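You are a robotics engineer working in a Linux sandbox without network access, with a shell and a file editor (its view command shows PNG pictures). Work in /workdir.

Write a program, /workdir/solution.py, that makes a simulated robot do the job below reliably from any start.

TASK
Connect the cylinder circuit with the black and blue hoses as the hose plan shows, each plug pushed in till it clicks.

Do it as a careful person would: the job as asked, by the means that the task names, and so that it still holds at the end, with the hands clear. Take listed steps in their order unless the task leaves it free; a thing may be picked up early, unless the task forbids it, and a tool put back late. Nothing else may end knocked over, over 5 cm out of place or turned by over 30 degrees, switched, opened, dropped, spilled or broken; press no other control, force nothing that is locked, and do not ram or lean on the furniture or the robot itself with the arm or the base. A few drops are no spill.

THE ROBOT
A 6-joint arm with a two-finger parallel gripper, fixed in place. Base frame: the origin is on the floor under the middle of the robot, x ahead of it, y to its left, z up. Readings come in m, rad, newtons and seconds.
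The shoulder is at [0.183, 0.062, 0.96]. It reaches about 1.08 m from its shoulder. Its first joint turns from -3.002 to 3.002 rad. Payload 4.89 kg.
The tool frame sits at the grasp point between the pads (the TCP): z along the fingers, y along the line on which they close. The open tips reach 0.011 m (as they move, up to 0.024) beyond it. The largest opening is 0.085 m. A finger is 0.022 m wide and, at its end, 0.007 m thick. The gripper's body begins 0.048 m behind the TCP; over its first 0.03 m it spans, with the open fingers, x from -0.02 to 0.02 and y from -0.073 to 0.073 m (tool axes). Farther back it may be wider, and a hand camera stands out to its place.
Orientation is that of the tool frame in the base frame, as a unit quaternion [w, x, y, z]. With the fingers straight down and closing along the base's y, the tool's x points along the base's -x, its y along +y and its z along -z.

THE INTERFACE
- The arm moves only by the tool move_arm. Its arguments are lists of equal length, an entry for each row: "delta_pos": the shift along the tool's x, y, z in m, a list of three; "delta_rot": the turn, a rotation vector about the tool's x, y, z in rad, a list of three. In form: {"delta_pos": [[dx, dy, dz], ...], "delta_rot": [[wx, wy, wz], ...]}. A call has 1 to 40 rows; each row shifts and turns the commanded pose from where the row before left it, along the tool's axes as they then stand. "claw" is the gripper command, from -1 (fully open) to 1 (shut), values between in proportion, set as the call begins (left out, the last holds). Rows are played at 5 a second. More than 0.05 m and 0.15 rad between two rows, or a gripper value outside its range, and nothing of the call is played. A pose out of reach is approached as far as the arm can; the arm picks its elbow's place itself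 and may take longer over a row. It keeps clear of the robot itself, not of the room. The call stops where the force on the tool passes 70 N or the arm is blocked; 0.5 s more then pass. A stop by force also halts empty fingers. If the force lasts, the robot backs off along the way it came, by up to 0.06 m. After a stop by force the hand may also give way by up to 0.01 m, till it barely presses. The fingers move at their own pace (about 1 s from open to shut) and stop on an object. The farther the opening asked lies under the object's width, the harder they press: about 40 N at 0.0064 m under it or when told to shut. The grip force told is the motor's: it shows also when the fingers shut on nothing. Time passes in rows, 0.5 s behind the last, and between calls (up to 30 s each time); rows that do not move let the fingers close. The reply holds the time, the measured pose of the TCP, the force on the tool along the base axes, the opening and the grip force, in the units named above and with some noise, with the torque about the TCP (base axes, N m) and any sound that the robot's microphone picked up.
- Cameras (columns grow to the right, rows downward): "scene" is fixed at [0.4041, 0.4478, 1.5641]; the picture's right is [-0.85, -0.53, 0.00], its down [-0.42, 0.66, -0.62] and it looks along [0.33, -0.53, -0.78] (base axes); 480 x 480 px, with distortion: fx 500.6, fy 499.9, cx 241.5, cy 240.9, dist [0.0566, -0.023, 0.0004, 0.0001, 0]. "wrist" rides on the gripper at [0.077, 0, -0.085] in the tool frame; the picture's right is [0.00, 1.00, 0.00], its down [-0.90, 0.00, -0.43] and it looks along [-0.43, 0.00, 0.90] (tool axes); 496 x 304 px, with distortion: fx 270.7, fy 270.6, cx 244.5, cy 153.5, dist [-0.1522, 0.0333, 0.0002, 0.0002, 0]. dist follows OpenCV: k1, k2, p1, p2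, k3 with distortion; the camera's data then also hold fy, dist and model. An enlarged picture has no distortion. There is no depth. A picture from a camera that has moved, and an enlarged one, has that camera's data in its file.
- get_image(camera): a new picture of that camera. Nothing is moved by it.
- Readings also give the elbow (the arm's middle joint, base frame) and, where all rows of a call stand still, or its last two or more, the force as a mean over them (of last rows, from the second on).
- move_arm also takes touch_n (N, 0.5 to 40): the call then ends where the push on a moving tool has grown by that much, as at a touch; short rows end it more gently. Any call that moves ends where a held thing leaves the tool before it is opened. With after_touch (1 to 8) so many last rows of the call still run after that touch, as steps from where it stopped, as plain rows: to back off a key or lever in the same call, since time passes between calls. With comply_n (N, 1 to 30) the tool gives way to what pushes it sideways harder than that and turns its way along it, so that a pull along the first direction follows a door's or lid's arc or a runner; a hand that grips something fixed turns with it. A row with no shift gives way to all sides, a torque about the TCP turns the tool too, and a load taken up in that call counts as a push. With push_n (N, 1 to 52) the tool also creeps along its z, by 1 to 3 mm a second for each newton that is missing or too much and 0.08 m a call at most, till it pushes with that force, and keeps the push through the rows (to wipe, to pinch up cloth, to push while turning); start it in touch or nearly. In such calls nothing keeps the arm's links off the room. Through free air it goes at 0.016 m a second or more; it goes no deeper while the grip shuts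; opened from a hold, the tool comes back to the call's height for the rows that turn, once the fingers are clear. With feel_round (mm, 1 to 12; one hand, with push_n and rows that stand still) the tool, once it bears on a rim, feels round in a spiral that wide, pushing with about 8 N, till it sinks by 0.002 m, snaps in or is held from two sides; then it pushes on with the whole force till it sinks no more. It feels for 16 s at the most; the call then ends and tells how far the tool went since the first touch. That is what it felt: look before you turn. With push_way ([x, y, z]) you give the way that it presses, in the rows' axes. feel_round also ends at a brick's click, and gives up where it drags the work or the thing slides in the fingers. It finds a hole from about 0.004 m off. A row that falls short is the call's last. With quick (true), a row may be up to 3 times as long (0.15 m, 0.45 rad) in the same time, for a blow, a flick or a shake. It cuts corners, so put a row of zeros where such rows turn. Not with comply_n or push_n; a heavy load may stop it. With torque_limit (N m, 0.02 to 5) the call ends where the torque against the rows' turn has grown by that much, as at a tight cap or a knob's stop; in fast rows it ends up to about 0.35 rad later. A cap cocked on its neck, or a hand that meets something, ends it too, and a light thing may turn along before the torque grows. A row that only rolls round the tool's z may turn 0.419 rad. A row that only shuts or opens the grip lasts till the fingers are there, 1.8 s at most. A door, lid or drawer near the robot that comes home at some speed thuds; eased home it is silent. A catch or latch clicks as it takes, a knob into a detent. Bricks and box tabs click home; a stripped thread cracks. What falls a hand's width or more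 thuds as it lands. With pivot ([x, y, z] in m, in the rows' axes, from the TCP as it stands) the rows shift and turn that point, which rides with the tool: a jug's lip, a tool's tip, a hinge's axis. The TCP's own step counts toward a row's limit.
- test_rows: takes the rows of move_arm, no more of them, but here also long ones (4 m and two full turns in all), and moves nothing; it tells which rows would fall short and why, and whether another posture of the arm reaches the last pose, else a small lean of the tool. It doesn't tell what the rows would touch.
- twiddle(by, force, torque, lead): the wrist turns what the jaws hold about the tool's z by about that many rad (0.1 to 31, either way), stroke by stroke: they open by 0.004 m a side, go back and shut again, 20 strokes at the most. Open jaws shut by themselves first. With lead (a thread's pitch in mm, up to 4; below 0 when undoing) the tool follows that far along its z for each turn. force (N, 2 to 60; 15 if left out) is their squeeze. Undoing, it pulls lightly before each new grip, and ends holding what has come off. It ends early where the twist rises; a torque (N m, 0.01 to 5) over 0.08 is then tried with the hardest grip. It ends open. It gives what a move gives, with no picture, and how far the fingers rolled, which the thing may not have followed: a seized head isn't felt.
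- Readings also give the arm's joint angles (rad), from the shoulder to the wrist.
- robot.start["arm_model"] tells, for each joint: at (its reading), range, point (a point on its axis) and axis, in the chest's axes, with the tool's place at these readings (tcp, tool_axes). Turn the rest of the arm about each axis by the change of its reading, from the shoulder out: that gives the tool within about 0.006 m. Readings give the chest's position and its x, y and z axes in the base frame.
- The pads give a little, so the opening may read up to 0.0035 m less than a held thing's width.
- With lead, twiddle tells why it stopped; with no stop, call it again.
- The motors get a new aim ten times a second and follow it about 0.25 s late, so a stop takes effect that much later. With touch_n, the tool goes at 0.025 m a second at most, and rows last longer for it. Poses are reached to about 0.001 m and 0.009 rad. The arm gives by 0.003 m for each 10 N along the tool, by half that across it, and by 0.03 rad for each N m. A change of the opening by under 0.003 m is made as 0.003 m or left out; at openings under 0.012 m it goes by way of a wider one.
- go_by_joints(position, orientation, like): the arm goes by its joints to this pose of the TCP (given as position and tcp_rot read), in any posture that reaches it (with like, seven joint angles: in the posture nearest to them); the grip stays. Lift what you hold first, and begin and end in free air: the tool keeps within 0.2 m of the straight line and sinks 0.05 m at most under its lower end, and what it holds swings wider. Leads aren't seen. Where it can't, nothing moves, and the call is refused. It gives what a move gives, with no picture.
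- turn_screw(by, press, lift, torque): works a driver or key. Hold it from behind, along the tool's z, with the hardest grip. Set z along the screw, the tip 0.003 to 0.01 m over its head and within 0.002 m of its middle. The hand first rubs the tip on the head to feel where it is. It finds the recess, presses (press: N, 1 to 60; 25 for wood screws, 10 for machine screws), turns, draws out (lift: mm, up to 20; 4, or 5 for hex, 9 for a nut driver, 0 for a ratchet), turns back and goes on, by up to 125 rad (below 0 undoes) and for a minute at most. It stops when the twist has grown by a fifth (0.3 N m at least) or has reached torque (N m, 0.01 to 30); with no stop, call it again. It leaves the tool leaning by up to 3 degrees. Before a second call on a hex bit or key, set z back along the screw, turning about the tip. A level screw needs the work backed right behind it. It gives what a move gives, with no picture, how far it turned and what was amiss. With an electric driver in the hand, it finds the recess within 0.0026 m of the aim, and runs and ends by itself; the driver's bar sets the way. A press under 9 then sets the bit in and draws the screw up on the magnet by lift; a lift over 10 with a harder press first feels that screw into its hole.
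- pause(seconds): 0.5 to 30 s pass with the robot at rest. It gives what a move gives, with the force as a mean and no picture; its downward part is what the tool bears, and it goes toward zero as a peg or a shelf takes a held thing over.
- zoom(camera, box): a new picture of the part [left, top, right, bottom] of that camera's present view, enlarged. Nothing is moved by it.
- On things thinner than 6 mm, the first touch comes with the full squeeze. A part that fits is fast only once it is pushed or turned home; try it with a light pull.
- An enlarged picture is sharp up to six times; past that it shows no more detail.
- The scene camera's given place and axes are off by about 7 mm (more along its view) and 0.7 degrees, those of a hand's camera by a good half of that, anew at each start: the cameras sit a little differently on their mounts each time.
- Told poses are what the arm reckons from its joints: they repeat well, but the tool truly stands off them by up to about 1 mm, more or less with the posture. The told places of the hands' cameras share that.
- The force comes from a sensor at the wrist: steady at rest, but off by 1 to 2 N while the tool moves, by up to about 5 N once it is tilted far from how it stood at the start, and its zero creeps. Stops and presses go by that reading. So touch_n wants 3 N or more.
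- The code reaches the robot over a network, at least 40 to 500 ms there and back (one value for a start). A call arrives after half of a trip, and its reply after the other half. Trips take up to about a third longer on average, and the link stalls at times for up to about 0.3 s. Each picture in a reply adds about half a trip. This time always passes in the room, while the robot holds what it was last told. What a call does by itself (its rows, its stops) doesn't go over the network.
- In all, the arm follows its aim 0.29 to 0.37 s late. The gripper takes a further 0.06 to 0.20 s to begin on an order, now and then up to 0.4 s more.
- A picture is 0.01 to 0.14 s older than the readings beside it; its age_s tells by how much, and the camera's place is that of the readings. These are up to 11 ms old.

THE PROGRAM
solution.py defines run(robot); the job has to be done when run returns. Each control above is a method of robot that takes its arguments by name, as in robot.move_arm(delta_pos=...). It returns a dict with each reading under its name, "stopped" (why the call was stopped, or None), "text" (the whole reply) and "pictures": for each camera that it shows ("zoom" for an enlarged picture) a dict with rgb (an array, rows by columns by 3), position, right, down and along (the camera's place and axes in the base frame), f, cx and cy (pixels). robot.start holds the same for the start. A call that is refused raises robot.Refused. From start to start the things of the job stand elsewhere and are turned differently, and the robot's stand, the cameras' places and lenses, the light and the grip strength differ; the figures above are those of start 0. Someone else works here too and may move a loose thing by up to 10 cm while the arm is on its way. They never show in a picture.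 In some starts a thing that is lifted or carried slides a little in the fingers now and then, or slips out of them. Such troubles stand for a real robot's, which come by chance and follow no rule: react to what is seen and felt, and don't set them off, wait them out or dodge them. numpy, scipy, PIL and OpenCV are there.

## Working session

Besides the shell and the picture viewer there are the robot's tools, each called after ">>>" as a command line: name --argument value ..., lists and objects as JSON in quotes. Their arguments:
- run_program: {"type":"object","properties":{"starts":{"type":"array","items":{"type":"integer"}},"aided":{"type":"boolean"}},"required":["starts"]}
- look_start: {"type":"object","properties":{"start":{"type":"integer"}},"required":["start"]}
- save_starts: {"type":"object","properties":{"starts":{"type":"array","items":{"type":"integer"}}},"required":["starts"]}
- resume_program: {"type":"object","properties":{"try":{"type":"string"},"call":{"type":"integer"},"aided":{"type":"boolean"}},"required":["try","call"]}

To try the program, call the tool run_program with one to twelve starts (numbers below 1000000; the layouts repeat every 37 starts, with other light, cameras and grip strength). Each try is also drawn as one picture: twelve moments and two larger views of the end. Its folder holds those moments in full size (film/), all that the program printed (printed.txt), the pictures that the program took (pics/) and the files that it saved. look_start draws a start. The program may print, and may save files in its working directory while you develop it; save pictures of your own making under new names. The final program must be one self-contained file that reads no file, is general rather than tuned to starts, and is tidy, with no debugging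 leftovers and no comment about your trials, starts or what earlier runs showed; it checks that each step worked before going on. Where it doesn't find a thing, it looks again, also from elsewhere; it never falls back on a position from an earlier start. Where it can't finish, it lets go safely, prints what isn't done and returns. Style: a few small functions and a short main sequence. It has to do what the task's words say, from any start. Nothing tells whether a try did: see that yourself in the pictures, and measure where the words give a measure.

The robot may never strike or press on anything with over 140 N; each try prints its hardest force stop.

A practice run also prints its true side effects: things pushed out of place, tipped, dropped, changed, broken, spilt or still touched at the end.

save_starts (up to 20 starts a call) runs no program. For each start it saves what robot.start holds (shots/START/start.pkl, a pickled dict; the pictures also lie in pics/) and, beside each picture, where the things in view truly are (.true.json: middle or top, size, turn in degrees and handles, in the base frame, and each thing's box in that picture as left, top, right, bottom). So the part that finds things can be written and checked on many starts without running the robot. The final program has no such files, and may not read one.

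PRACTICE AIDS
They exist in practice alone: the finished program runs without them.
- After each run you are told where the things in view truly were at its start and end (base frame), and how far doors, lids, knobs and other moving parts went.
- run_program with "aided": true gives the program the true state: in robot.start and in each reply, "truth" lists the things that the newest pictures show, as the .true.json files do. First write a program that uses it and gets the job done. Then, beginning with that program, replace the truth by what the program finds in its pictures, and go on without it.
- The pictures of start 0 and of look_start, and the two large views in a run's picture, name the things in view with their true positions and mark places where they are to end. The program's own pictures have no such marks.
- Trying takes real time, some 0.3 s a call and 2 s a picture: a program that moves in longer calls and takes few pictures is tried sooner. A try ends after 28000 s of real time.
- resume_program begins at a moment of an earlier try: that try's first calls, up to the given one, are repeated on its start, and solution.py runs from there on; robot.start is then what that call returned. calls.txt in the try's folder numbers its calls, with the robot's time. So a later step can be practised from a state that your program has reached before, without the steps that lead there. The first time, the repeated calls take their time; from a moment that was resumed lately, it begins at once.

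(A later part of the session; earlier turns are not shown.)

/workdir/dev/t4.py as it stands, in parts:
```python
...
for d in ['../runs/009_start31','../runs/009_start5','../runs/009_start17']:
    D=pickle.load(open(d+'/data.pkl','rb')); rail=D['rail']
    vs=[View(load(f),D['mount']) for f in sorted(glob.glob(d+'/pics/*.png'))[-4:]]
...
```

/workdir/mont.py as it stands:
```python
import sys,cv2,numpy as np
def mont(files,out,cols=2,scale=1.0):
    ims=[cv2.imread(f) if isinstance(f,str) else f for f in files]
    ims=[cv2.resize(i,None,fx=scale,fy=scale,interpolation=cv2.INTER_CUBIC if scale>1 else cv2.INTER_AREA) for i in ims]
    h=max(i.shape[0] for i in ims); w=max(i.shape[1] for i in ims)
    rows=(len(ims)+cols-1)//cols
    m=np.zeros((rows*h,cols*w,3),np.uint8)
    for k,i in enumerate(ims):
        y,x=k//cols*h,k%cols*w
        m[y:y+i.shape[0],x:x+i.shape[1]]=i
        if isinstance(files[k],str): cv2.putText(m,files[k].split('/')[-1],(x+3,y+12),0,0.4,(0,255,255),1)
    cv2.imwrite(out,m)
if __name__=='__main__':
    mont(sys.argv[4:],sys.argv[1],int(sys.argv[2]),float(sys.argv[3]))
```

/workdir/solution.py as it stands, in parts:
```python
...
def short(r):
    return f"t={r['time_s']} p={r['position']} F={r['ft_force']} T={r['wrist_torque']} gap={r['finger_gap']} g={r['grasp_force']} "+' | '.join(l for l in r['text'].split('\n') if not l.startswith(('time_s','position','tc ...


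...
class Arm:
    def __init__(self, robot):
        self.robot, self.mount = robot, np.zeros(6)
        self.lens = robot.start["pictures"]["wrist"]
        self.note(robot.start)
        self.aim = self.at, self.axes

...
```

View /workdir/pics/a.png

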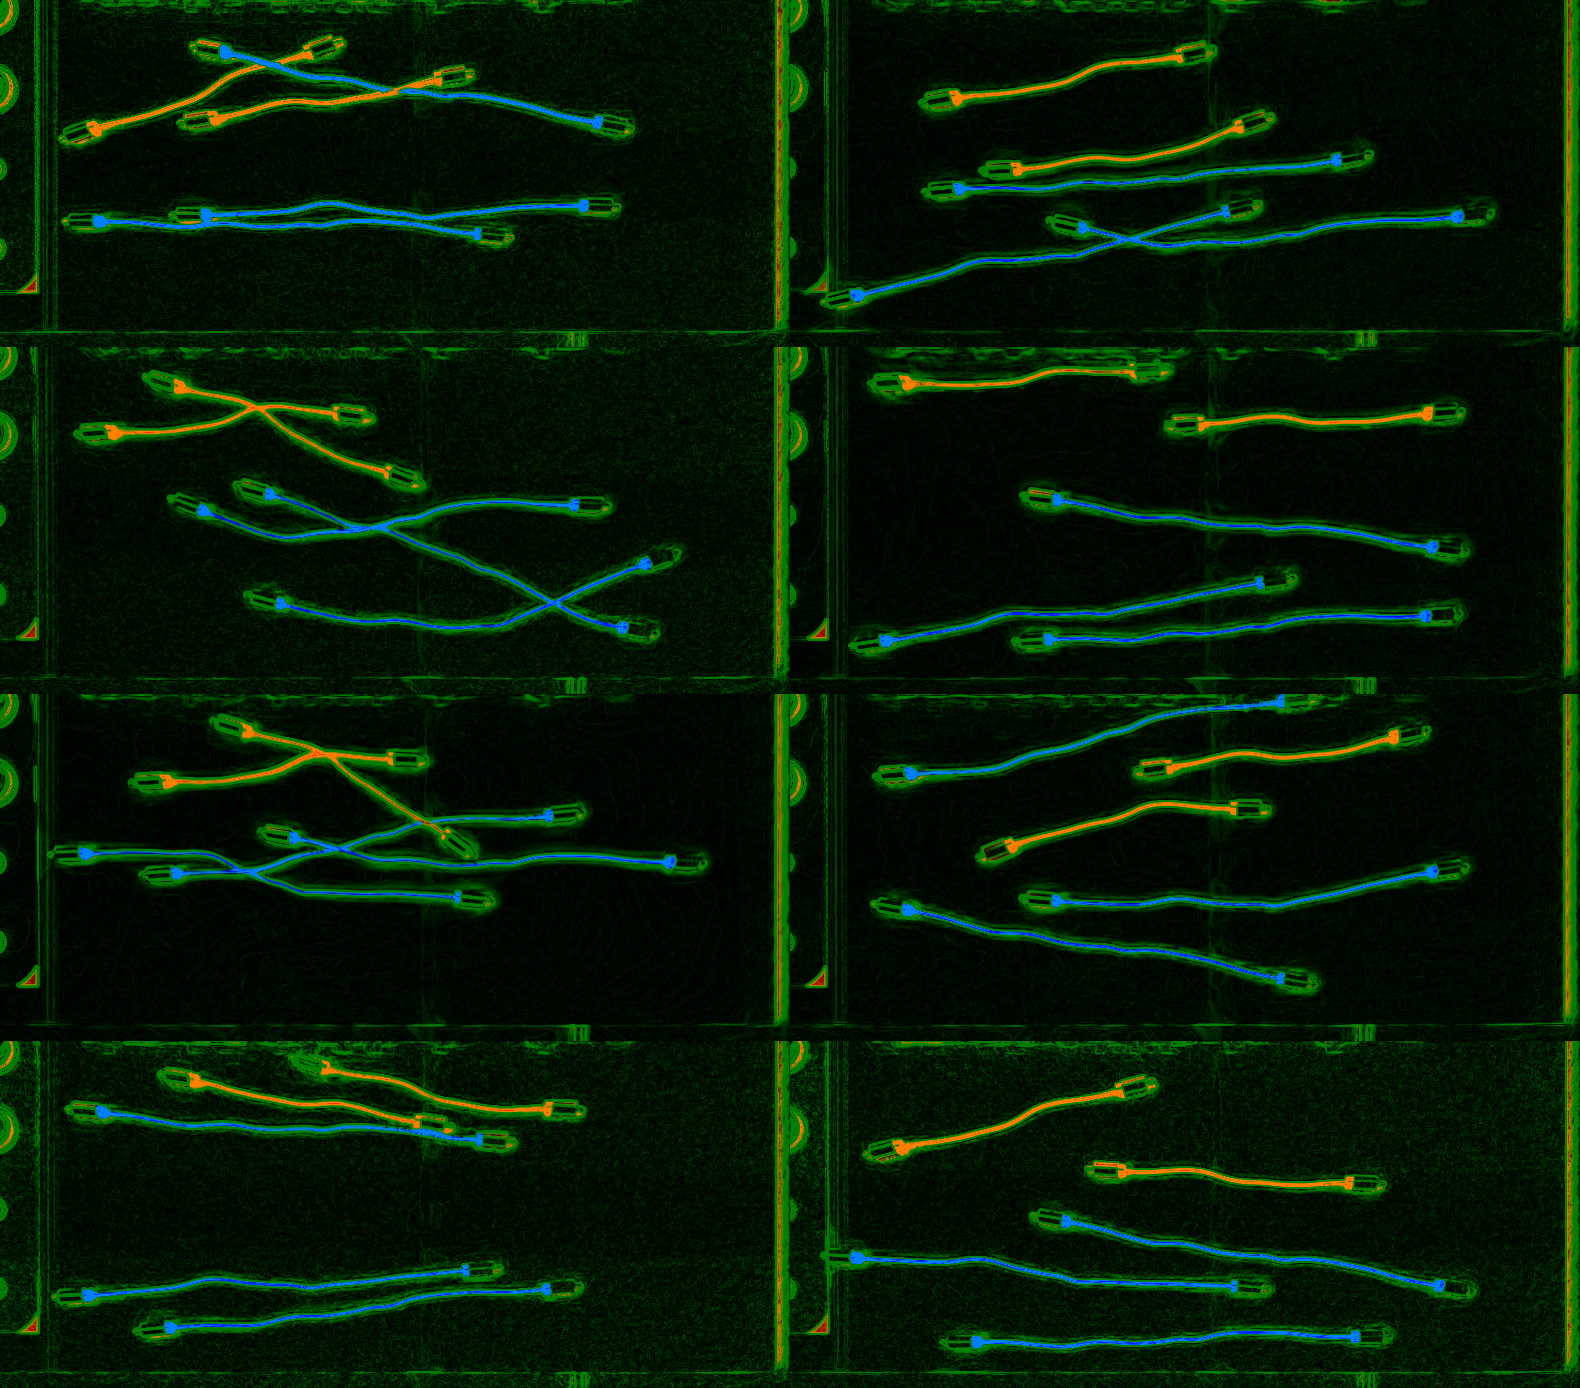

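```bash
cd /workdir/dev; cat > main.py <<'E'
"""Connects the cylinder circuit with the black and blue hoses as the hose plan shows.

Places on the table are complex numbers in the rail's frame: the origin lies under port P1,
the real axis points into the ports and the imaginary axis to their left. A direction is a
complex number of length 1. Lengths are in m.
"""
from collections import namedtuple
from itertools import combinations

import cv2
import numpy as np
from scipy import ndimage as ndi
from scipy.optimize import least_squares
from scipy.spatial.transform import Rotation

PLAN = [("black", "P2", "start 1"), ("black", "start 2", "valve 14"), ("blue", "P1", "valve 1"),
        ("blue", "valve 4", "A"), ("blue", "valve 2", "B")]
PORTS = {"P1": 0j, "P2": -0.032j, "start 1": -0.086j, "start 2": -0.118j, "valve 14": -0.172j,
         "valve 1": -0.204j, "valve 4": -0.236j, "valve 2": -0.268j, "A": -0.330j, "B": -0.430j}
PORT_HEIGHT = 0.0388
BENCH = (-0.32 - 0.665j, 0.012 + 0.1j)      # corners of the table top in front of the rail
HOSE_LENGTH = {"black": 0.220, "blue": 0.370}
PLUG_HALF, PLUG_AXIS, STEM = 0.020, 0.0065, 0.010   # half length, height of the axis, stem length
GRIP_BACK = 0.005                           # the pads take a plug this far behind its middle
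TIP_REACH, FINGER_HALF = 0.024, 0.011
CAMERA_AT, CAMERA_ALONG = np.array([0.077, 0, -0.085]), np.array([-0.43, 0, 0.903])
TRACE_STEP = 0.005
UP = np.array([0, 0, 1.0])

End = namedtuple("End", "spot way score port", defaults=[None])
Hose = namedtuple("Hose", "colour first last path cost")


# ---------------------------------------------------------------- arm and camera

def rotation(vector):
    return Rotation.from_rotvec(vector).as_matrix()


def tool_axes(yaw, lean):
    """Fingers down, camera behind them as seen along yaw, the hand leaning back by lean."""
    return rotation([0, 0, yaw]) @ rotation([0, -lean, 0]) @ np.diag([-1.0, 1, -1])


class View:
    """A picture of the hand camera; mount corrects the camera's told axes and place."""

    def __init__(self, picture, mount):
        self.rgb = picture["rgb"]
        self.told = (np.array(picture["position"]),
                     np.column_stack([picture[k] for k in ("right", "down", "along")]))
        self.focal, self.centre = picture["f"], np.array([picture["cx"], picture["cy"]])
        self.remount(mount)

    def remount(self, mount):
        self.at = self.told[0] + self.told[1] @ mount[3:]
        self.axes = self.told[1] @ rotation(mount[:3])

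    def pixels(self, points):
        seen = (points - self.at) @ self.axes
        return seen[..., :2] / np.maximum(seen[..., 2:], 1e-3) * self.focal + self.centre

    def on_level(self, pixels, z):
        rays = np.c_[(pixels - self.centre) / self.focal, np.ones(len(pixels))] @ self.axes.T
        return self.at + rays * (z - self.at[2]) / rays[:, 2:]


class Arm:
    def __init__(self, robot):
        self.robot, self.mount = robot, np.zeros(6)
        self.note(robot.start)
        self.yaw, self.lean = np.arctan2(-self.axes[0, 1], self.axes[1, 1]), 0.0

    def note(self, reply):
        self.at, self.gap = np.array(reply["position"]), reply["finger_gap"]
        self.axes = Rotation.from_quat(np.roll(reply["tcp_rot"], -1)).as_matrix()
        self.force = np.array(reply.get("mean force", reply["ft_force"]))
        return reply

    def rows(self, goal, yaw, lean, step):
        count = 1 + int(max(np.linalg.norm(goal - self.at) / step,
                            np.hypot(yaw - self.yaw, lean - self.lean) / 0.13))
        axes, shifts, turns = self.axes, [], []
        for share in np.arange(1, count + 1) / count:
            after = tool_axes(self.yaw + share * (yaw - self.yaw), self.lean + share * (lean - self.lean))
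            shifts.append((axes.T @ (goal - self.at) / count).tolist())
            turns.append(Rotation.from_matrix(axes.T @ after).as_rotvec().tolist())
            axes = after
        return shifts, turns

    def play(self, shifts, turns, **options):
        """Plays the rows and lets the arm settle; the reply is that of the last call."""
        shifts, turns = shifts + [[0, 0, 0]] * 2, turns + [[0, 0, 0]] * 2
        for i in range(0, len(shifts), 40):
            reply = self.note(self.robot.move_arm(delta_pos=shifts[i:i + 40], delta_rot=turns[i:i + 40], **options))
            if reply["stopped"]:
                break
        return reply

    def go(self, goal, yaw=None, lean=None, step=0.04, gap=None, **options):
        """Moves in a straight line; true if nothing stopped the arm."""
        yaw, lean = self.yaw if yaw is None else yaw, self.lean if lean is None else lean
        if gap is not None:
            options["claw"] = 1 - 2 * gap / 0.085
        reply = self.play(*self.rows(goal, yaw, lean, step), **options)
        self.yaw = yaw + np.angle(complex(self.axes[1, 1], -self.axes[0, 1]) / np.exp(1j * yaw))
        self.lean = -np.arcsin(self.axes[2, 0])
        if not reply["stopped"] and np.linalg.norm(self.at - goal) < 0.005:
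            self.yaw, self.lean = yaw, lean
            return True
        return False

    def nudge(self, shift):
        """Shifts the commanded pose, so that a load already borne stays on."""
        count = 1 + int(np.linalg.norm(shift) / 0.002)
        return self.play([(self.axes.T @ shift / count).tolist()] * count, [[0, 0, 0]] * count)

    def grip(self, gap):
        self.note(self.robot.move_arm(delta_pos=[[0, 0, 0]], delta_rot=[[0, 0, 0]], claw=1 - 2 * gap / 0.085))

    def look(self, *box):
        return View(self.robot.zoom(camera="wrist", box=list(box))["pictures"]["zoom"], self.mount)

    def face(self, target, distance, yaw, lean):
        """Brings the target to the middle of the picture."""
        return self.go(target - tool_axes(yaw, lean) @ (CAMERA_AT + CAMERA_ALONG * distance), yaw, lean, gap=0.085)


def in_reach(point, yaw, lean):
    """Whether the arm takes this pose with its elbow still bent and its last joint in range."""
    along = tool_axes(yaw, lean)[:, 2]
    wrist = point - 0.242 * along - [0.06, 0, 0.96]
    swing = np.arctan2(wrist[1], wrist[0]) - np.arcsin(min(1, 0.134 / np.hypot(*wrist[:2])))
    across = np.array([-np.sin(swing), np.cos(swing), 0])
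    link = np.cross(along, across)
    span = np.linalg.norm(wrist - 0.134 * across - 0.1 * link / np.linalg.norm(link))
    return span < 0.803 and abs(swing - yaw) < 2.85


# ---------------------------------------------------------------- the rail

class Rail:
    def __init__(self, pose):
        self.origin, self.table, self.yaw = complex(*pose[:2]), pose[2] - PORT_HEIGHT, pose[3]

    def point(self, spot, height):
        flat = self.origin + np.exp(1j * self.yaw) * np.asarray(spot)
        return np.stack(np.broadcast_arrays(flat.real, flat.imag, self.table + height), -1)

    def spot(self, point):
        return (complex(*point[:2]) - self.origin) / np.exp(1j * self.yaw)

    def ports(self):
        return self.point(list(PORTS.values()), PORT_HEIGHT)


def port_holes(view):
    """Pixels of the holes that blue rings enclose."""
    red, _, blue = np.moveaxis(view.rgb.astype(float), -1, 0)
    ring = blue - red > 0.3 * (blue + red + 30)
    labels, count = ndi.label(ndi.binary_fill_holes(ring) & ~ring)
    holes = [np.argwhere(labels == i) for i in range(1, count + 1)]
    return np.reshape([hole.mean(0)[::-1] for hole in holes if len(hole) >= 4], (-1, 2))


def match_rail(holes):
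    """The rail pose (x, y, yaw) whose ports fit most of these holes, and about how many."""
    ports, best = np.array(list(PORTS.values())), (0, None)
    for a, b in combinations(sorted(holes, key=lambda hole: -hole.imag), 2):
        for p, q in combinations(ports, 2):
            if abs(p - q) > 0.08 and abs(abs(a - b) - abs(p - q)) < 0.012:
                yaw = np.angle((a - b) / (p - q))
                origin = (a + b - np.exp(1j * yaw) * (p + q)) / 2
                miss = abs(origin + np.exp(1j * yaw) * ports[:, None] - holes).min(1)
                score = (1 - (miss / 0.012) ** 2).clip(0).sum()
                if score > best[0]:
                    best = score, (origin.real, origin.imag, yaw)
    return best


def fit_rail(views, pose):
    """Fits the camera's mount and the rail's pose to the port holes in all views."""
    sights = []
    for view in views:
        for hole in port_holes(view):
            miss = np.linalg.norm(view.pixels(Rail(pose).ports()) - hole, axis=1) / view.focal
            if miss.min() < 0.065:
                sights.append((view, miss.argmin(), hole))

    def misfit(x):
        for view in views:
            view.remount(x[:6])
        ports = Rail(x[6:]).ports()
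        off = [(view.pixels(ports[i]) - hole) / view.focal / 0.001 for view, i, hole in sights]
        return np.r_[np.ravel(off), x[:3] / 0.007, x[3:6] / 0.004]

    fit = least_squares(misfit, np.r_[np.zeros(6), pose], loss="soft_l1")
    if len(sights) >= 10 and np.median(abs(fit.fun)) < 1:
        return fit.x[:6], Rail(fit.x[6:])


def find_rail(arm):
    """Finds the row of ports, then measures it and the camera's mount from close by."""
    for x, y, z in ((0.85, -0.08, 0.78), (0.8, -0.2, 0.78), (0.8, 0.1, 0.78), (0.95, -0.08, 0.78)):
        arm.face(np.array([x, y, z - 0.02]), 0.45, 0, 0.4)
        views = [arm.look(left, 76, left + 210, 205) for left in (50, 236)]
        holes = np.vstack([view.on_level(port_holes(view), z) for view in views]) @ [1, 1j, 0]
        score, guess = match_rail(holes)
        if score < 6.5:
            continue
        pose, views = np.insert(guess, 2, z), []
        for spot, distance, yaw, lean in ((-0.06j, 0.2, 0.6, 0.45), (-0.2j, 0.3, 0, 0.1),
                                          (-0.2j, 0.19, 0, 0.65), (-0.36j, 0.2, -0.6, 0.45)):
            arm.face(Rail(pose).point(spot, PORT_HEIGHT), distance, pose[3] + yaw, lean)
            views.append(arm.look(124, 76, 372, 228))
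        fitted = fit_rail(views, pose)
        if fitted:
            arm.mount, rail = fitted
            return rail


# ---------------------------------------------------------------- hoses and plugs in pictures

def patch(back, front, inner, outer):
    """Points of two strips that mirror each other about a plug's axis; the bounds are in mm."""
    u, v = np.meshgrid(np.arange(back, front + 0.1), np.arange(inner, outer + 0.1))
    return np.unique(np.r_[u + 1j * v, u - 1j * v]) / 1000


PLUG_INK = [(patch(-20, -15, 3, 5), 0.9), (patch(-20, -15, 0, 2), 0.4), (patch(-34, -21, 0, 1), 0.6),
            (patch(-12, -2, 0, 5), -0.6), (patch(-1, 14, 0, 7), -1.0), (patch(-32, -24, 4, 7), -0.5),
            (patch(-20, -15, 8, 10), -0.5)]
PLUG_EDGES = [(patch(-11, 8, 0, 8), 0.8), (patch(-11, 8, 11, 13), -0.3)]


class Map:
    """A part of the table as seen from above, made of views from one camera place."""

    def __init__(self, views, rail, corner, far_corner, cell):
        self.corner, self.cell = corner, cell
        self.eye, self.eye_height = rail.spot(views[0].at), views[0].at[2] - rail.table
        size = (far_corner - corner) / cell
        self.spots = corner + cell * (np.arange(size.real) + 1j * np.arange(size.imag)[:, None])
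        total, weight = 0.0, 1e-6
        for view in views:
            pixels = view.pixels(rail.point(self.spots, PLUG_AXIS)).astype(np.float32)
            inset = np.minimum(pixels, np.array(view.rgb.shape[1::-1]) - 1 - pixels).min(-1).clip(0, 30)
            rgb = cv2.remap(view.rgb, pixels, None, cv2.INTER_LINEAR) + 3.0
            total += rgb / np.median(rgb[inset > 0], axis=0) * inset[..., None]
            weight += inset[..., None]
        self.rgb = rgb = np.where(weight > 1, total / weight, 1)
        grey = (rgb.mean(-1) * 100).clip(1, 255)
        shade = grey / cv2.medianBlur(grey.astype(np.uint8), int(0.02 / cell) * 2 + 1)
        blue = ((np.log(rgb[..., 2] / rgb[..., 0]) - 0.35) / 0.5).clip(0, 1)
        black = ((0.75 - shade) / 0.3).clip(0, 1) * (1 - ndi.maximum_filter(blue, int(0.003 / cell)))
        self.ink = {"black": black, "blue": blue}
        self.edges = (ndi.gaussian_gradient_magnitude(np.log(shade), 0.0007 / cell) * 0.02 / cell).clip(0, 1)

    def read(self, layer, spots):
        at = (spots - self.corner) / self.cell
        return ndi.map_coordinates(layer, [at.imag, at.real], order=1)

    def likeness(self, colour, spots, ways):
        """How much like a plug it looks: a coloured collar between a hose and a bare metal body."""
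        return sum(weight * self.read(layer, spots[..., None] + ways[..., None] * shape).mean(-1)
                   for layer, shapes in ((self.ink[colour], PLUG_INK), (self.edges, PLUG_EDGES))
                   for shape, weight in shapes)

    def fit_plug(self, colour, collar, way, reach, swing):
        du, dv, turn = (a.ravel() for a in np.meshgrid(*[np.linspace(-1, 1, 5)] * 3))
        for _ in range(3):
            collars, ways = collar + reach * (du + 1j * dv), way * np.exp(1j * swing * turn)
            scores = self.likeness(colour, collars + 0.017 * ways, ways)
            collar, way, reach, swing = collars[scores.argmax()], ways[scores.argmax()], reach / 2.5, swing / 2.5
        return End(collar + 0.017 * way, way, scores.max())

    def plugs(self, colour):
        thick = ndi.gaussian_filter(self.ink[colour], 0.0028 / self.cell)
        peaks = (thick == ndi.maximum_filter(thick, int(0.005 / self.cell))) & (thick > 0.35)
        ways, found = np.exp(1j * np.radians(np.arange(0, 360, 10))), []
        for collar in self.spots[peaks]:
            scores = self.likeness(colour, collar + 0.018 * ways, ways)
            if scores.max() > 0.95:
                found.append(self.fit_plug(colour, collar, ways[scores.argmax()], 0.002, 0.15))
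        plugs = []
        for plug in sorted(found, key=lambda plug: -plug.score):
            if plug.score > 1.25 and all(abs(plug.spot - other.spot) > 0.01 for other in plugs):
                plugs.append(plug)
        return plugs[:10]

    def trace(self, colour, first, lasts):
        """Follows a hose for its length from one end; gives the best way to each of the other ends."""
        own, other = (self.ink[c] for c in sorted(self.ink, key=lambda c: c != colour))
        toll = 1 - np.maximum(ndi.gaussian_filter(own, 0.001 / self.cell) / 0.85, 0.5 * other).clip(0, 1)
        turns, length = np.array([0, 0.07, -0.07, 0.16, -0.16, 0.3, -0.3]), HOSE_LENGTH[colour]
        spots = first.spot - first.way * (PLUG_HALF + np.linspace(-0.003j, 0.003j, 5))
        ways, costs, history, best = np.full(5, -first.way), np.zeros(5), [], {}
        for run in np.arange(TRACE_STEP, length + 0.016, TRACE_STEP):
            ways = (ways[:, None] * np.exp(1j * turns)).ravel()
            spots = np.repeat(spots, len(turns)) + TRACE_STEP * ways
            ends = [run] * bool(first.port) + [length - run] * bool(lasts and lasts[0].port)
            height = (PORT_HEIGHT - PLUG_AXIS) * np.exp(-(min(ends, default=1) / 0.11) ** 2)
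            shown = self.eye + (spots - self.eye) * self.eye_height / (self.eye_height - height)
            costs = (costs[:, None] + 8 * turns ** 2).ravel() + 1 - self.read(1 - toll, shown)
            order = np.argsort(costs)
            bins = np.round(spots[order] / 0.002) + 1e3 * (1 + 1j) * np.round(np.angle(ways[order]) / 0.12)
            keep = order[np.sort(np.unique(bins, return_index=True)[1])[:700]]
            spots, ways, costs = spots[keep], ways[keep], costs[keep]
            history.append((spots, keep // len(turns)))
            for last in lasts if run > length - 0.016 else ():
                total = (costs + abs(spots - last.spot + last.way * PLUG_HALF) ** 2 / 0.004 ** 2
                         + 8 * np.angle(ways / last.way) ** 2 + ((run - length) / 0.008) ** 2)
                best[last] = min(best.get(last, (np.inf,)), (total.min(), len(history), total.argmin()))
        return [Hose(colour, first, last, walk_back(history[:steps], i), cost)
                for last, (cost, steps, i) in best.items()]


def walk_back(history, i):
    path = []
    for spots, parents in history[::-1]:
        path.append(spots[i])
        i = parents[i]
    return np.array(path[::-1])


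def seated(port):
    return End(PORTS[port] - PLUG_HALF + STEM, 1 + 0j, 2.0, port)


def find_hoses(table, colour, filled):
    """The hoses of one colour, and by how much that reading beats one with other partners."""
    links = [[port for port in link[1:] if port in filled] for link in PLAN if link[0] == colour]
    plugs = [plug for plug in table.plugs(colour)
             if all(abs(plug.spot - PORTS[port]) > 0.03 for port in filled)]
    loops = [table.trace(colour, seated(link[0]), [seated(link[1])])[0] for link in links if len(link) == 2]
    begun = [seated(link[0]) for link in links if len(link) == 1]
    options = [hose for end in begun for hose in table.trace(colour, end, plugs)]
    if [] in links:
        both = [hose for plug in plugs for hose in table.trace(colour, plug, [p for p in plugs if p != plug])]
        both = sorted(both, key=lambda hose: -hose.cost)
        options += {frozenset(hose[1:3]): hose for hose in both}.values()
    options = [hose for hose in options if hose.cost < 30]
    readings = []
    for count in range(len(links) - len(loops) + 1):
        for hoses in combinations(options, count):
            ends = [end for hose in hoses for end in hose[1:3]]
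            if len(set(ends)) == len(ends) and sum(not hose.first.port for hose in hoses) <= links.count([]):
                merit = sum(15 - hose.cost + 4 * (hose.first.score + hose.last.score) for hose in hoses)
                readings.append((merit, list(hoses)))
    readings.sort(key=lambda reading: -reading[0])
    partners = [[hose.last for hose in hoses if hose.first.port] for _, hoses in readings]
    rival = max((merit for (merit, _), p in zip(readings, partners) if p != partners[0]), default=-np.inf)
    return loops + readings[0][1], readings[0][0] - rival


def overview(arm, rail, filled):
    yaw, lean = rail.yaw, -0.05
    arm.go(rail.point(-0.29 - 0.3j, 0.52) - tool_axes(yaw, lean) @ CAMERA_AT, yaw, lean, gap=0.085)
    views = [arm.look(left, top, left + 230, top + 141) for left in (25, 235) for top in (0, 95)]
    table = Map(views, rail, BENCH[0] - 0.015, BENCH[1], 0.001)
    readings = [find_hoses(table, colour, filled) for colour in HOSE_LENGTH]
    return [hose for hoses, _ in readings for hose in hoses], min(lead for _, lead in readings)


# ---------------------------------------------------------------- choosing what to take

def flipped(hose):
    return hose._replace(first=hose.last, last=hose.first, path=hose.path[::-1])


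def obstacles(hoses, own):
    """Points and radii of all that lies about, but for the last stretch and plug of the own hose."""
    spots, radii = [], []
    for hose in hoses:
        mine = own.last in hose[1:3]
        path = own.path[:-20] if mine else hose.path
        bodies = [end.spot + end.way * np.linspace(-0.014, 0.014, 8) for end in hose[1:3] if end != own.last]
        spots += [path] + bodies
        radii += [np.full(len(path), 0.0025)] + [np.full(8, 0.007)] * len(bodies)
    return np.concatenate(spots), np.concatenate(radii)


def finger_room(spot, way, clutter, filled, width=0.0175):
    """The free distance round the fingers when they stand at this spot, astride this direction."""
    near = (clutter[0] - spot) / way
    apart = np.hypot((abs(near.real) - FINGER_HALF).clip(0), (abs(near.imag) - width).clip(0))
    plugged = any(abs(PORTS[port].imag - spot.imag) < 0.07 for port in filled)
    needed = 0.045 * abs(way.imag) + 0.015 * abs(way.real) + (0.032 if plugged else 0.008)
    return min((apart - clutter[1]).min(), -spot.real - needed)


def hand_point(rail, spot, way, height, lean):
    """Where the TCP is when it holds a plug with its middle at this spot and its axis this high."""
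    drop = TIP_REACH * np.cos(lean) + FINGER_HALF * np.sin(lean) - PLUG_AXIS
    return rail.point(spot - way * (GRIP_BACK + drop * np.tan(lean)), height + drop)


def hand_yaw(rail, way):
    """The tool's yaw for a direction; the last joint has more room clockwise."""
    return rail.yaw + np.angle(way * np.exp(0.4j)) - 0.4


def pick_lean(rail, *ends):
    """The least lean at which the arm reaches all these plugs."""
    for lean in (0, 0.1, 0.2, 0.3):
        if all(in_reach(hand_point(rail, end.spot, end.way, height, lean), hand_yaw(rail, end.way), lean)
               for end in ends for height in (PLUG_AXIS, 0.08)):
            return lean


def crossings(hose, others):
    return sum(abs(hose.path[:, None] - other.path).min() < 0.005 for other in others if other.path is not hose.path)


def choose(rail, hoses, filled):
    """The next hose to plug in, by its last end, and the port; None if no plug can be taken."""
    colour, *ports = next(link for link in PLAN if not set(link[1:]) <= filled)
    port = next(port for port in ports if port not in filled)
    loops = [hose for hose in hoses if hose.last.port]
    options = []
    for hose in hoses:
        if hose.colour != colour or hose.last.port or bool(hose.first.port) != (port == ports[1]):
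            continue
        if not hose.first.port and hose.first.spot.imag > hose.last.spot.imag:
            hose = flipped(hose)
        plug = hose.last
        room = finger_room(plug.spot - GRIP_BACK * plug.way, plug.way, obstacles(hoses, hose), filled)
        covered = not hose.first.port and crossings(hose, loops)
        free = room > 0.001 and not covered and pick_lean(rail, plug, seated(port)) is not None
        options.append((free, hose.path.real.mean() - 0.3 * abs(plug.spot.imag - PORTS[port].imag), hose))
    free, _, hose = max(options, key=lambda option: option[:2], default=(False, 0, None))
    return hose, port, free


# ---------------------------------------------------------------- handling

def look_closely(arm, rail, colour, plug, lean):
    """Hovers over a plug and measures it anew; None if it is no longer there."""
    yaw = hand_yaw(rail, plug.way)
    arm.go(hand_point(rail, plug.spot, plug.way, PLUG_AXIS, lean) - 0.08 * tool_axes(yaw, lean)[:, 2], yaw, lean)
    corner = 0.05 + 0.05j
    near = Map([arm.look(148, 92, 348, 214)], rail, plug.spot - corner, plug.spot + corner, 0.0004)
    found = near.fit_plug(colour, plug.spot - 0.017 * plug.way, plug.way, 0.005, 0.2)
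    return found if found.score > 1.3 else None


def pick(arm, rail, plug, lean):
    """Takes a plug with the fingertips on the table; gives the hand's height there, or None."""
    point = hand_point(rail, plug.spot, plug.way, PLUG_AXIS, lean)
    arm.go(point + 0.05 * UP, hand_yaw(rail, plug.way), lean, gap=0.021)
    arm.go(point + 0.006 * UP, step=0.01, touch_n=8)
    arm.go(point - 0.004 * UP, step=0.001, touch_n=4)
    if arm.at[2] - point[2] < 0.0025:
        floor = arm.at[2]
        arm.go(arm.at + 0.0005 * UP)
        arm.grip(0)
        if 0.0115 < arm.gap < 0.016:
            return arm.at[2] - point[2]
    let_go(arm)


def let_go(arm):
    arm.grip(0.022)
    arm.go(arm.at + 0.08 * UP, step=0.02)


def push_home(arm, rail, port, rise, lean):
    """Pushes the held plug into the port; true once it has clicked."""
    home = hand_point(rail, seated(port).spot, 1, PORT_HEIGHT + rise, lean)
    inward = rail.point(1, 0) - rail.point(0, 0)
    arm.go(home - 0.013 * inward, step=0.005)
    rest = arm.force
    for _ in range(16):
        clicked = "snap" in arm.nudge(0.0015 * inward)["text"]
        push, short = (rest - arm.force) @ inward, (home - arm.at) @ inward
        if clicked or push > 30 or (push > 10 and short > 0.0075):
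            break
    if clicked:
        arm.nudge(-(push - 5) / 3000 * inward)
    return clicked


def plug_in(arm, rail, hose, port):
    lean = pick_lean(rail, hose.last, seated(port))
    plug = look_closely(arm, rail, hose.colour, hose.last, lean)
    rise = plug and pick(arm, rail, plug, lean)
    if rise is None:
        return False
    arm.go(arm.at + 0.06 * UP, step=0.015)
    arm.look(200, 160, 296, 270)
    arm.go(hand_point(rail, PORTS[port] - 0.04, 1, PORT_HEIGHT + 0.025, lean), rail.yaw, step=0.025)
    arm.go(hand_point(rail, PORTS[port] - 0.03, 1, PORT_HEIGHT + rise, lean), step=0.01, touch_n=8)
    arm.look(200, 160, 296, 270)
    clicked = push_home(arm, rail, port, rise, lean)
    let_go(arm)
    return clicked


def run(robot):
    arm, filled = Arm(robot), set()
    rail = find_rail(arm)
    for _ in range(13):
        hoses, lead = overview(arm, rail, filled)
        if len(filled) == len(PORTS):
            break
        hose, port, free = choose(rail, hoses, filled)
        if not free:
            break
        if plug_in(arm, rail, hose, port):
            filled.add(port)
    print("filled", len(filled))
E
cat > debug.py <<'E'


# ================= development wrapper
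import pickle as _pk, sys as _sys, time as _time, traceback as _tb
np.set_printoptions(precision=4,suppress=True,linewidth=200)
_L=open('log.txt','w'); _S=dict(n=0,truth=None,data=[],views=[],calls=0,depth=0)
def _log(*a): print(*a,file=_L,flush=True)
def _fmt(x):
    if isinstance(x,End): return f"End({x.spot*1000:.1f},{np.degrees(np.angle(x.way)):.0f}deg,{x.score:.2f},{x.port})"
    if isinstance(x,Hose): return f"Hose({x.colour},{_fmt(x.first)},{_fmt(x.last)},{x.cost:.1f})"
    if isinstance(x,(list,tuple)): return '['+', '.join(_fmt(y) for y in x)+']'
    if isinstance(x,(float,np.floating)): return f"{x:.4f}"
    if isinstance(x,complex): return f"{x:.4f}"
    if isinstance(x,Rail): return f"Rail({x.origin:.4f},{x.table:.4f},{x.yaw:.4f})"
    if isinstance(x,(Arm,View,Map,set)): return '.'
    return str(x)
class _Robot:
    def __init__(s,r): s.r=r; s.start=r.start; s.Refused=r.Refused
    def __getattr__(s,name):
        def call(**kw):
            r=getattr(s.r,name)(**kw); _S['calls']+=1
            if r.get('truth') is not None: _S['truth']=r['truth']
            if 'position' in r:
                extra=' | '.join(l for l in r['text'].split('\n') if not l.startswith(('time_s','position','tcp_rot','ft_','wrist_','finger_','grasp_','joint','elbow','chest','mean force')))
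                _log(f"    #{_S['calls']} t={r['time_s']} p={r['position']} F={r.get('mean force',r['ft_force'])} gap={r['finger_gap']} g={r['grasp_force']} {extra[:110]}")
            for p in r.get('pictures',{}).values():
                p=dict(p); p['png']=cv2.imencode('.png',p.pop('rgb'))[1]; p['truth']=_S['truth']; p['call']=_S['calls']; _S['views'].append(p)
            return r
        return call
def _wrap(name):
    f=globals()[name]
    def g(*a,**k):
        n=len(_S['views']); c=_S['calls']; rec=dict(fn=name,call=c,filled=next((set(x) for x in a if isinstance(x,set)),None))
        _log('>',name,f'@{c}',' '.join(_fmt(x) for x in a if not isinstance(x,list)))
        t=_time.process_time(); out=f(*a,**k)
        if name=='overview':
            for h in out[0]: _log('   ',_fmt(h))
            _log('<',name,_fmt(out[1:]),f'cpu {_time.process_time()-t:.1f}')
        else: _log('<',name,_fmt(out))
        arm=next((x for x in a if isinstance(x,Arm)),None); rail=next((x for x in a if isinstance(x,Rail)),None)
        plain=lambda x: (type(x).__name__,[plain(y) for y in x]) if isinstance(x,(End,Hose)) else [plain(y) for y in x] if isinstance(x,(list,tuple)) else None if isinstance(x,(Arm,Rail,View,Map)) else set(x) if isinstance(x,set) else x
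        rec.update(views=list(range(n,len(_S['views']))),mount=arm and arm.mount,rail=rail and [rail.origin.real,rail.origin.imag,rail.table+PORT_HEIGHT,rail.yaw],args=plain(a),out=plain(out))
        _S['data'].append(rec)
        return out
    globals()[name]=g
for _n in ('find_rail','overview','choose','look_closely','pick','push_home','plug_in','let_go','shift_hose','rake','put_down','held_pose','free_plug','pinch','carry'):
    if _n in globals(): _wrap(_n)
_run=run
def run(robot):
    try: (globals().get('resume') or _run)(_Robot(robot))
    except Exception: _log(_tb.format_exc()); raise
    finally: _pk.dump(dict(data=_S['data'],views=_S['views']),open('data.pkl','wb'))
E
cat > off.py <<'E'
import json,cv2,numpy as np,glob,pickle,sys,importlib
sys.path.insert(0,'/workdir'); sys.path.insert(0,'/workdir/dev')
from mont import mont
import main as S
np.set_printoptions(precision=4,suppress=True,linewidth=170)
def load(path):
    d=json.load(open(path.replace('.png','.json')))
    d={k:(np.array(v) if isinstance(v,list) else v) for k,v in d.items()}
    d['rgb']=cv2.imread(path)[:,:,::-1].copy(); d['name']=path
    return d
def unplain(x):
    if isinstance(x,tuple) and x[0] in('End','Hose'): return getattr(S,x[0])(*[unplain(y) for y in x[1]])
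    if isinstance(x,list): return [unplain(y) for y in x]
    return x
class Run:
    def __init__(s,d):
        s.dir=d; D=pickle.load(open(d+'/data.pkl','rb')); s.data=D['data']; s.pics=D['views']
    def view(s,i,mount):
        p=dict(s.pics[i]); p['rgb']=cv2.imdecode(p['png'],1); return S.View(p,mount)
    def recs(s,fn): return [r for r in s.data if r['fn']==fn]
    def truth(s,i):
        t=s.pics[i]['truth']
        return [] if t is None else t['things'] if isinstance(t,dict) else t
    def map(s,r):
        return S.Map([s.view(i,r['mount']) for i in r['views']],S.Rail(r['rail']),S.BENCH[0]-0.015,S.BENCH[1],0.001)
def draw(M,hoses,text=''):
    im=np.ascontiguousarray(np.rot90((M.rgb*140).clip(0,255).astype(np.uint8))[:,::-1,::-1])
    h,w=im.shape[:2]
    px=lambda z:(int(round(w-1-(z-M.corner).imag/M.cell)),int(round(h-1-(z-M.corner).real/M.cell)))
    cols=[(0,0,255),(0,255,255),(0,255,0),(255,0,255),(0,128,255)]
    for hs,c in zip(hoses,cols):
        for z in hs.path[::2]: cv2.circle(im,px(z),1,c,-1)
        for e in hs[1:3]: cv2.circle(im,px(e.spot),3,c,-1); cv2.line(im,px(e.spot),px(e.spot+0.03*e.way),c,1)
    cv2.putText(im,text,(5,h-8),0,0.6,(0,255,255),2)
    return im
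E
cat > story.py <<'E'
from off import *
ims=[]
for d in sys.argv[3:]:
    d,_,sel=d.partition(':')
    R=Run('/workdir/runs/'+d); recs=list(enumerate(R.recs('overview')))
    if sel: recs=eval(f'recs[{sel}]') if ':' in sel else [recs[int(k)] for k in sel.split(',')]
    for k,r in recs:
        out=unplain(r['out'])
        ims.append(draw(R.map(r),out[0],f"{d} {k} @{r['call']} n={len(r['filled'])} lead={out[1]:.0f}"))
mont(ims,'/workdir/pics/a.png',int(sys.argv[1]),float(sys.argv[2]))
E
cat > ../build.sh <<'E'
cd /workdir; cat dev/main.py dev/debug.py $1 > solution.py; python3 -m py_compile solution.py
E
cat > t5.py <<'E'
from off import *
import time
ims=[]
for d in sorted(glob.glob('../runs/009_*')):
    D=pickle.load(open(d+'/data.pkl','rb')); F=S.Rail(D['rail']+[0,0,0.0005,0])
    vs=[S.View(load(f),D['mount']) for f in sorted(glob.glob(d+'/pics/*.png'))[-4:]]
    t=time.time()
    M=S.Map(vs,F,S.BENCH[0]-0.015,S.BENCH[1],0.001)
    H=[h for c in ('black','blue') for h in S.find_hoses(M,c,set())[0]]
    print(d,[f"{h.cost:.1f}/{len(h.path)*5}/{h.first.score:.1f},{h.last.score:.1f}" for h in H],round(time.time()-t,1), S.choose(F,H,set())[1:])
    ims.append(draw(M,H,d))
mont(ims,'../pics/a.png',2,0.8)
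E
python3 t5.py; sh ../build.sh
```

```text
../runs/009_start17 ['26.3/225/2.0,1.6', '25.5/225/1.9,1.6', '4.4/375/2.3,2.2', '2.4/375/2.1,2.3', '2.4/375/2.0,2.2'] 1.6 ('P2', True)
../runs/009_start25 ['3.0/220/2.3,1.9', '1.9/220/2.1,1.7', '11.2/375/2.3,2.1', '6.4/375/1.9,2.3', '6.0/375/2.2,2.1'] 1.0 ('P2', True)
../runs/009_start26 ['6.0/220/1.8,2.2', '2.7/220/2.2,1.8', '16.0/375/2.1,2.2', '12.5/375/2.1,2.1', '8.3/375/2.1,2.0'] 1.1 ('P2', True)
../runs/009_start28 ['6.4/220/2.1,1.5', '1.4/220/1.9,2.2', '7.1/375/2.3,2.1', '6.1/375/2.2,1.9', '4.6/375/2.2,2.1'] 0.9 ('P2', True)
../runs/009_start31 ['11.9/220/1.4,2.2', '3.2/220/1.8,2.2', '21.4/375/2.1,1.8', '17.1/375/2.2,2.2', '12.0/375/2.3,2.1'] 1.3 ('P2', True)
../runs/009_start32 ['1.7/220/1.8,1.9', '1.7/220/1.8,2.1', '9.5/375/2.2,2.2', '7.7/375/2.2,2.2', '7.3/375/2.0,2.2'] 0.9 ('P2', True)
../runs/009_start5 ['3.2/220/2.1,2.1', '1.9/220/2.2,1.8', '9.1/370/2.1,2.3', '6.0/375/2.1,2.3', '5.2/375/2.2,2.1'] 1.0 ('P2', np.False_)
../runs/009_start9 ['1.9/220/2.1,1.9', '1.1/220/2.0,1.8', '3.4/375/2.2,2.2', '2.8/375/2.2,2.0', '2.6/375/2.1,2.2'] 0.9 ('P2', True)
```

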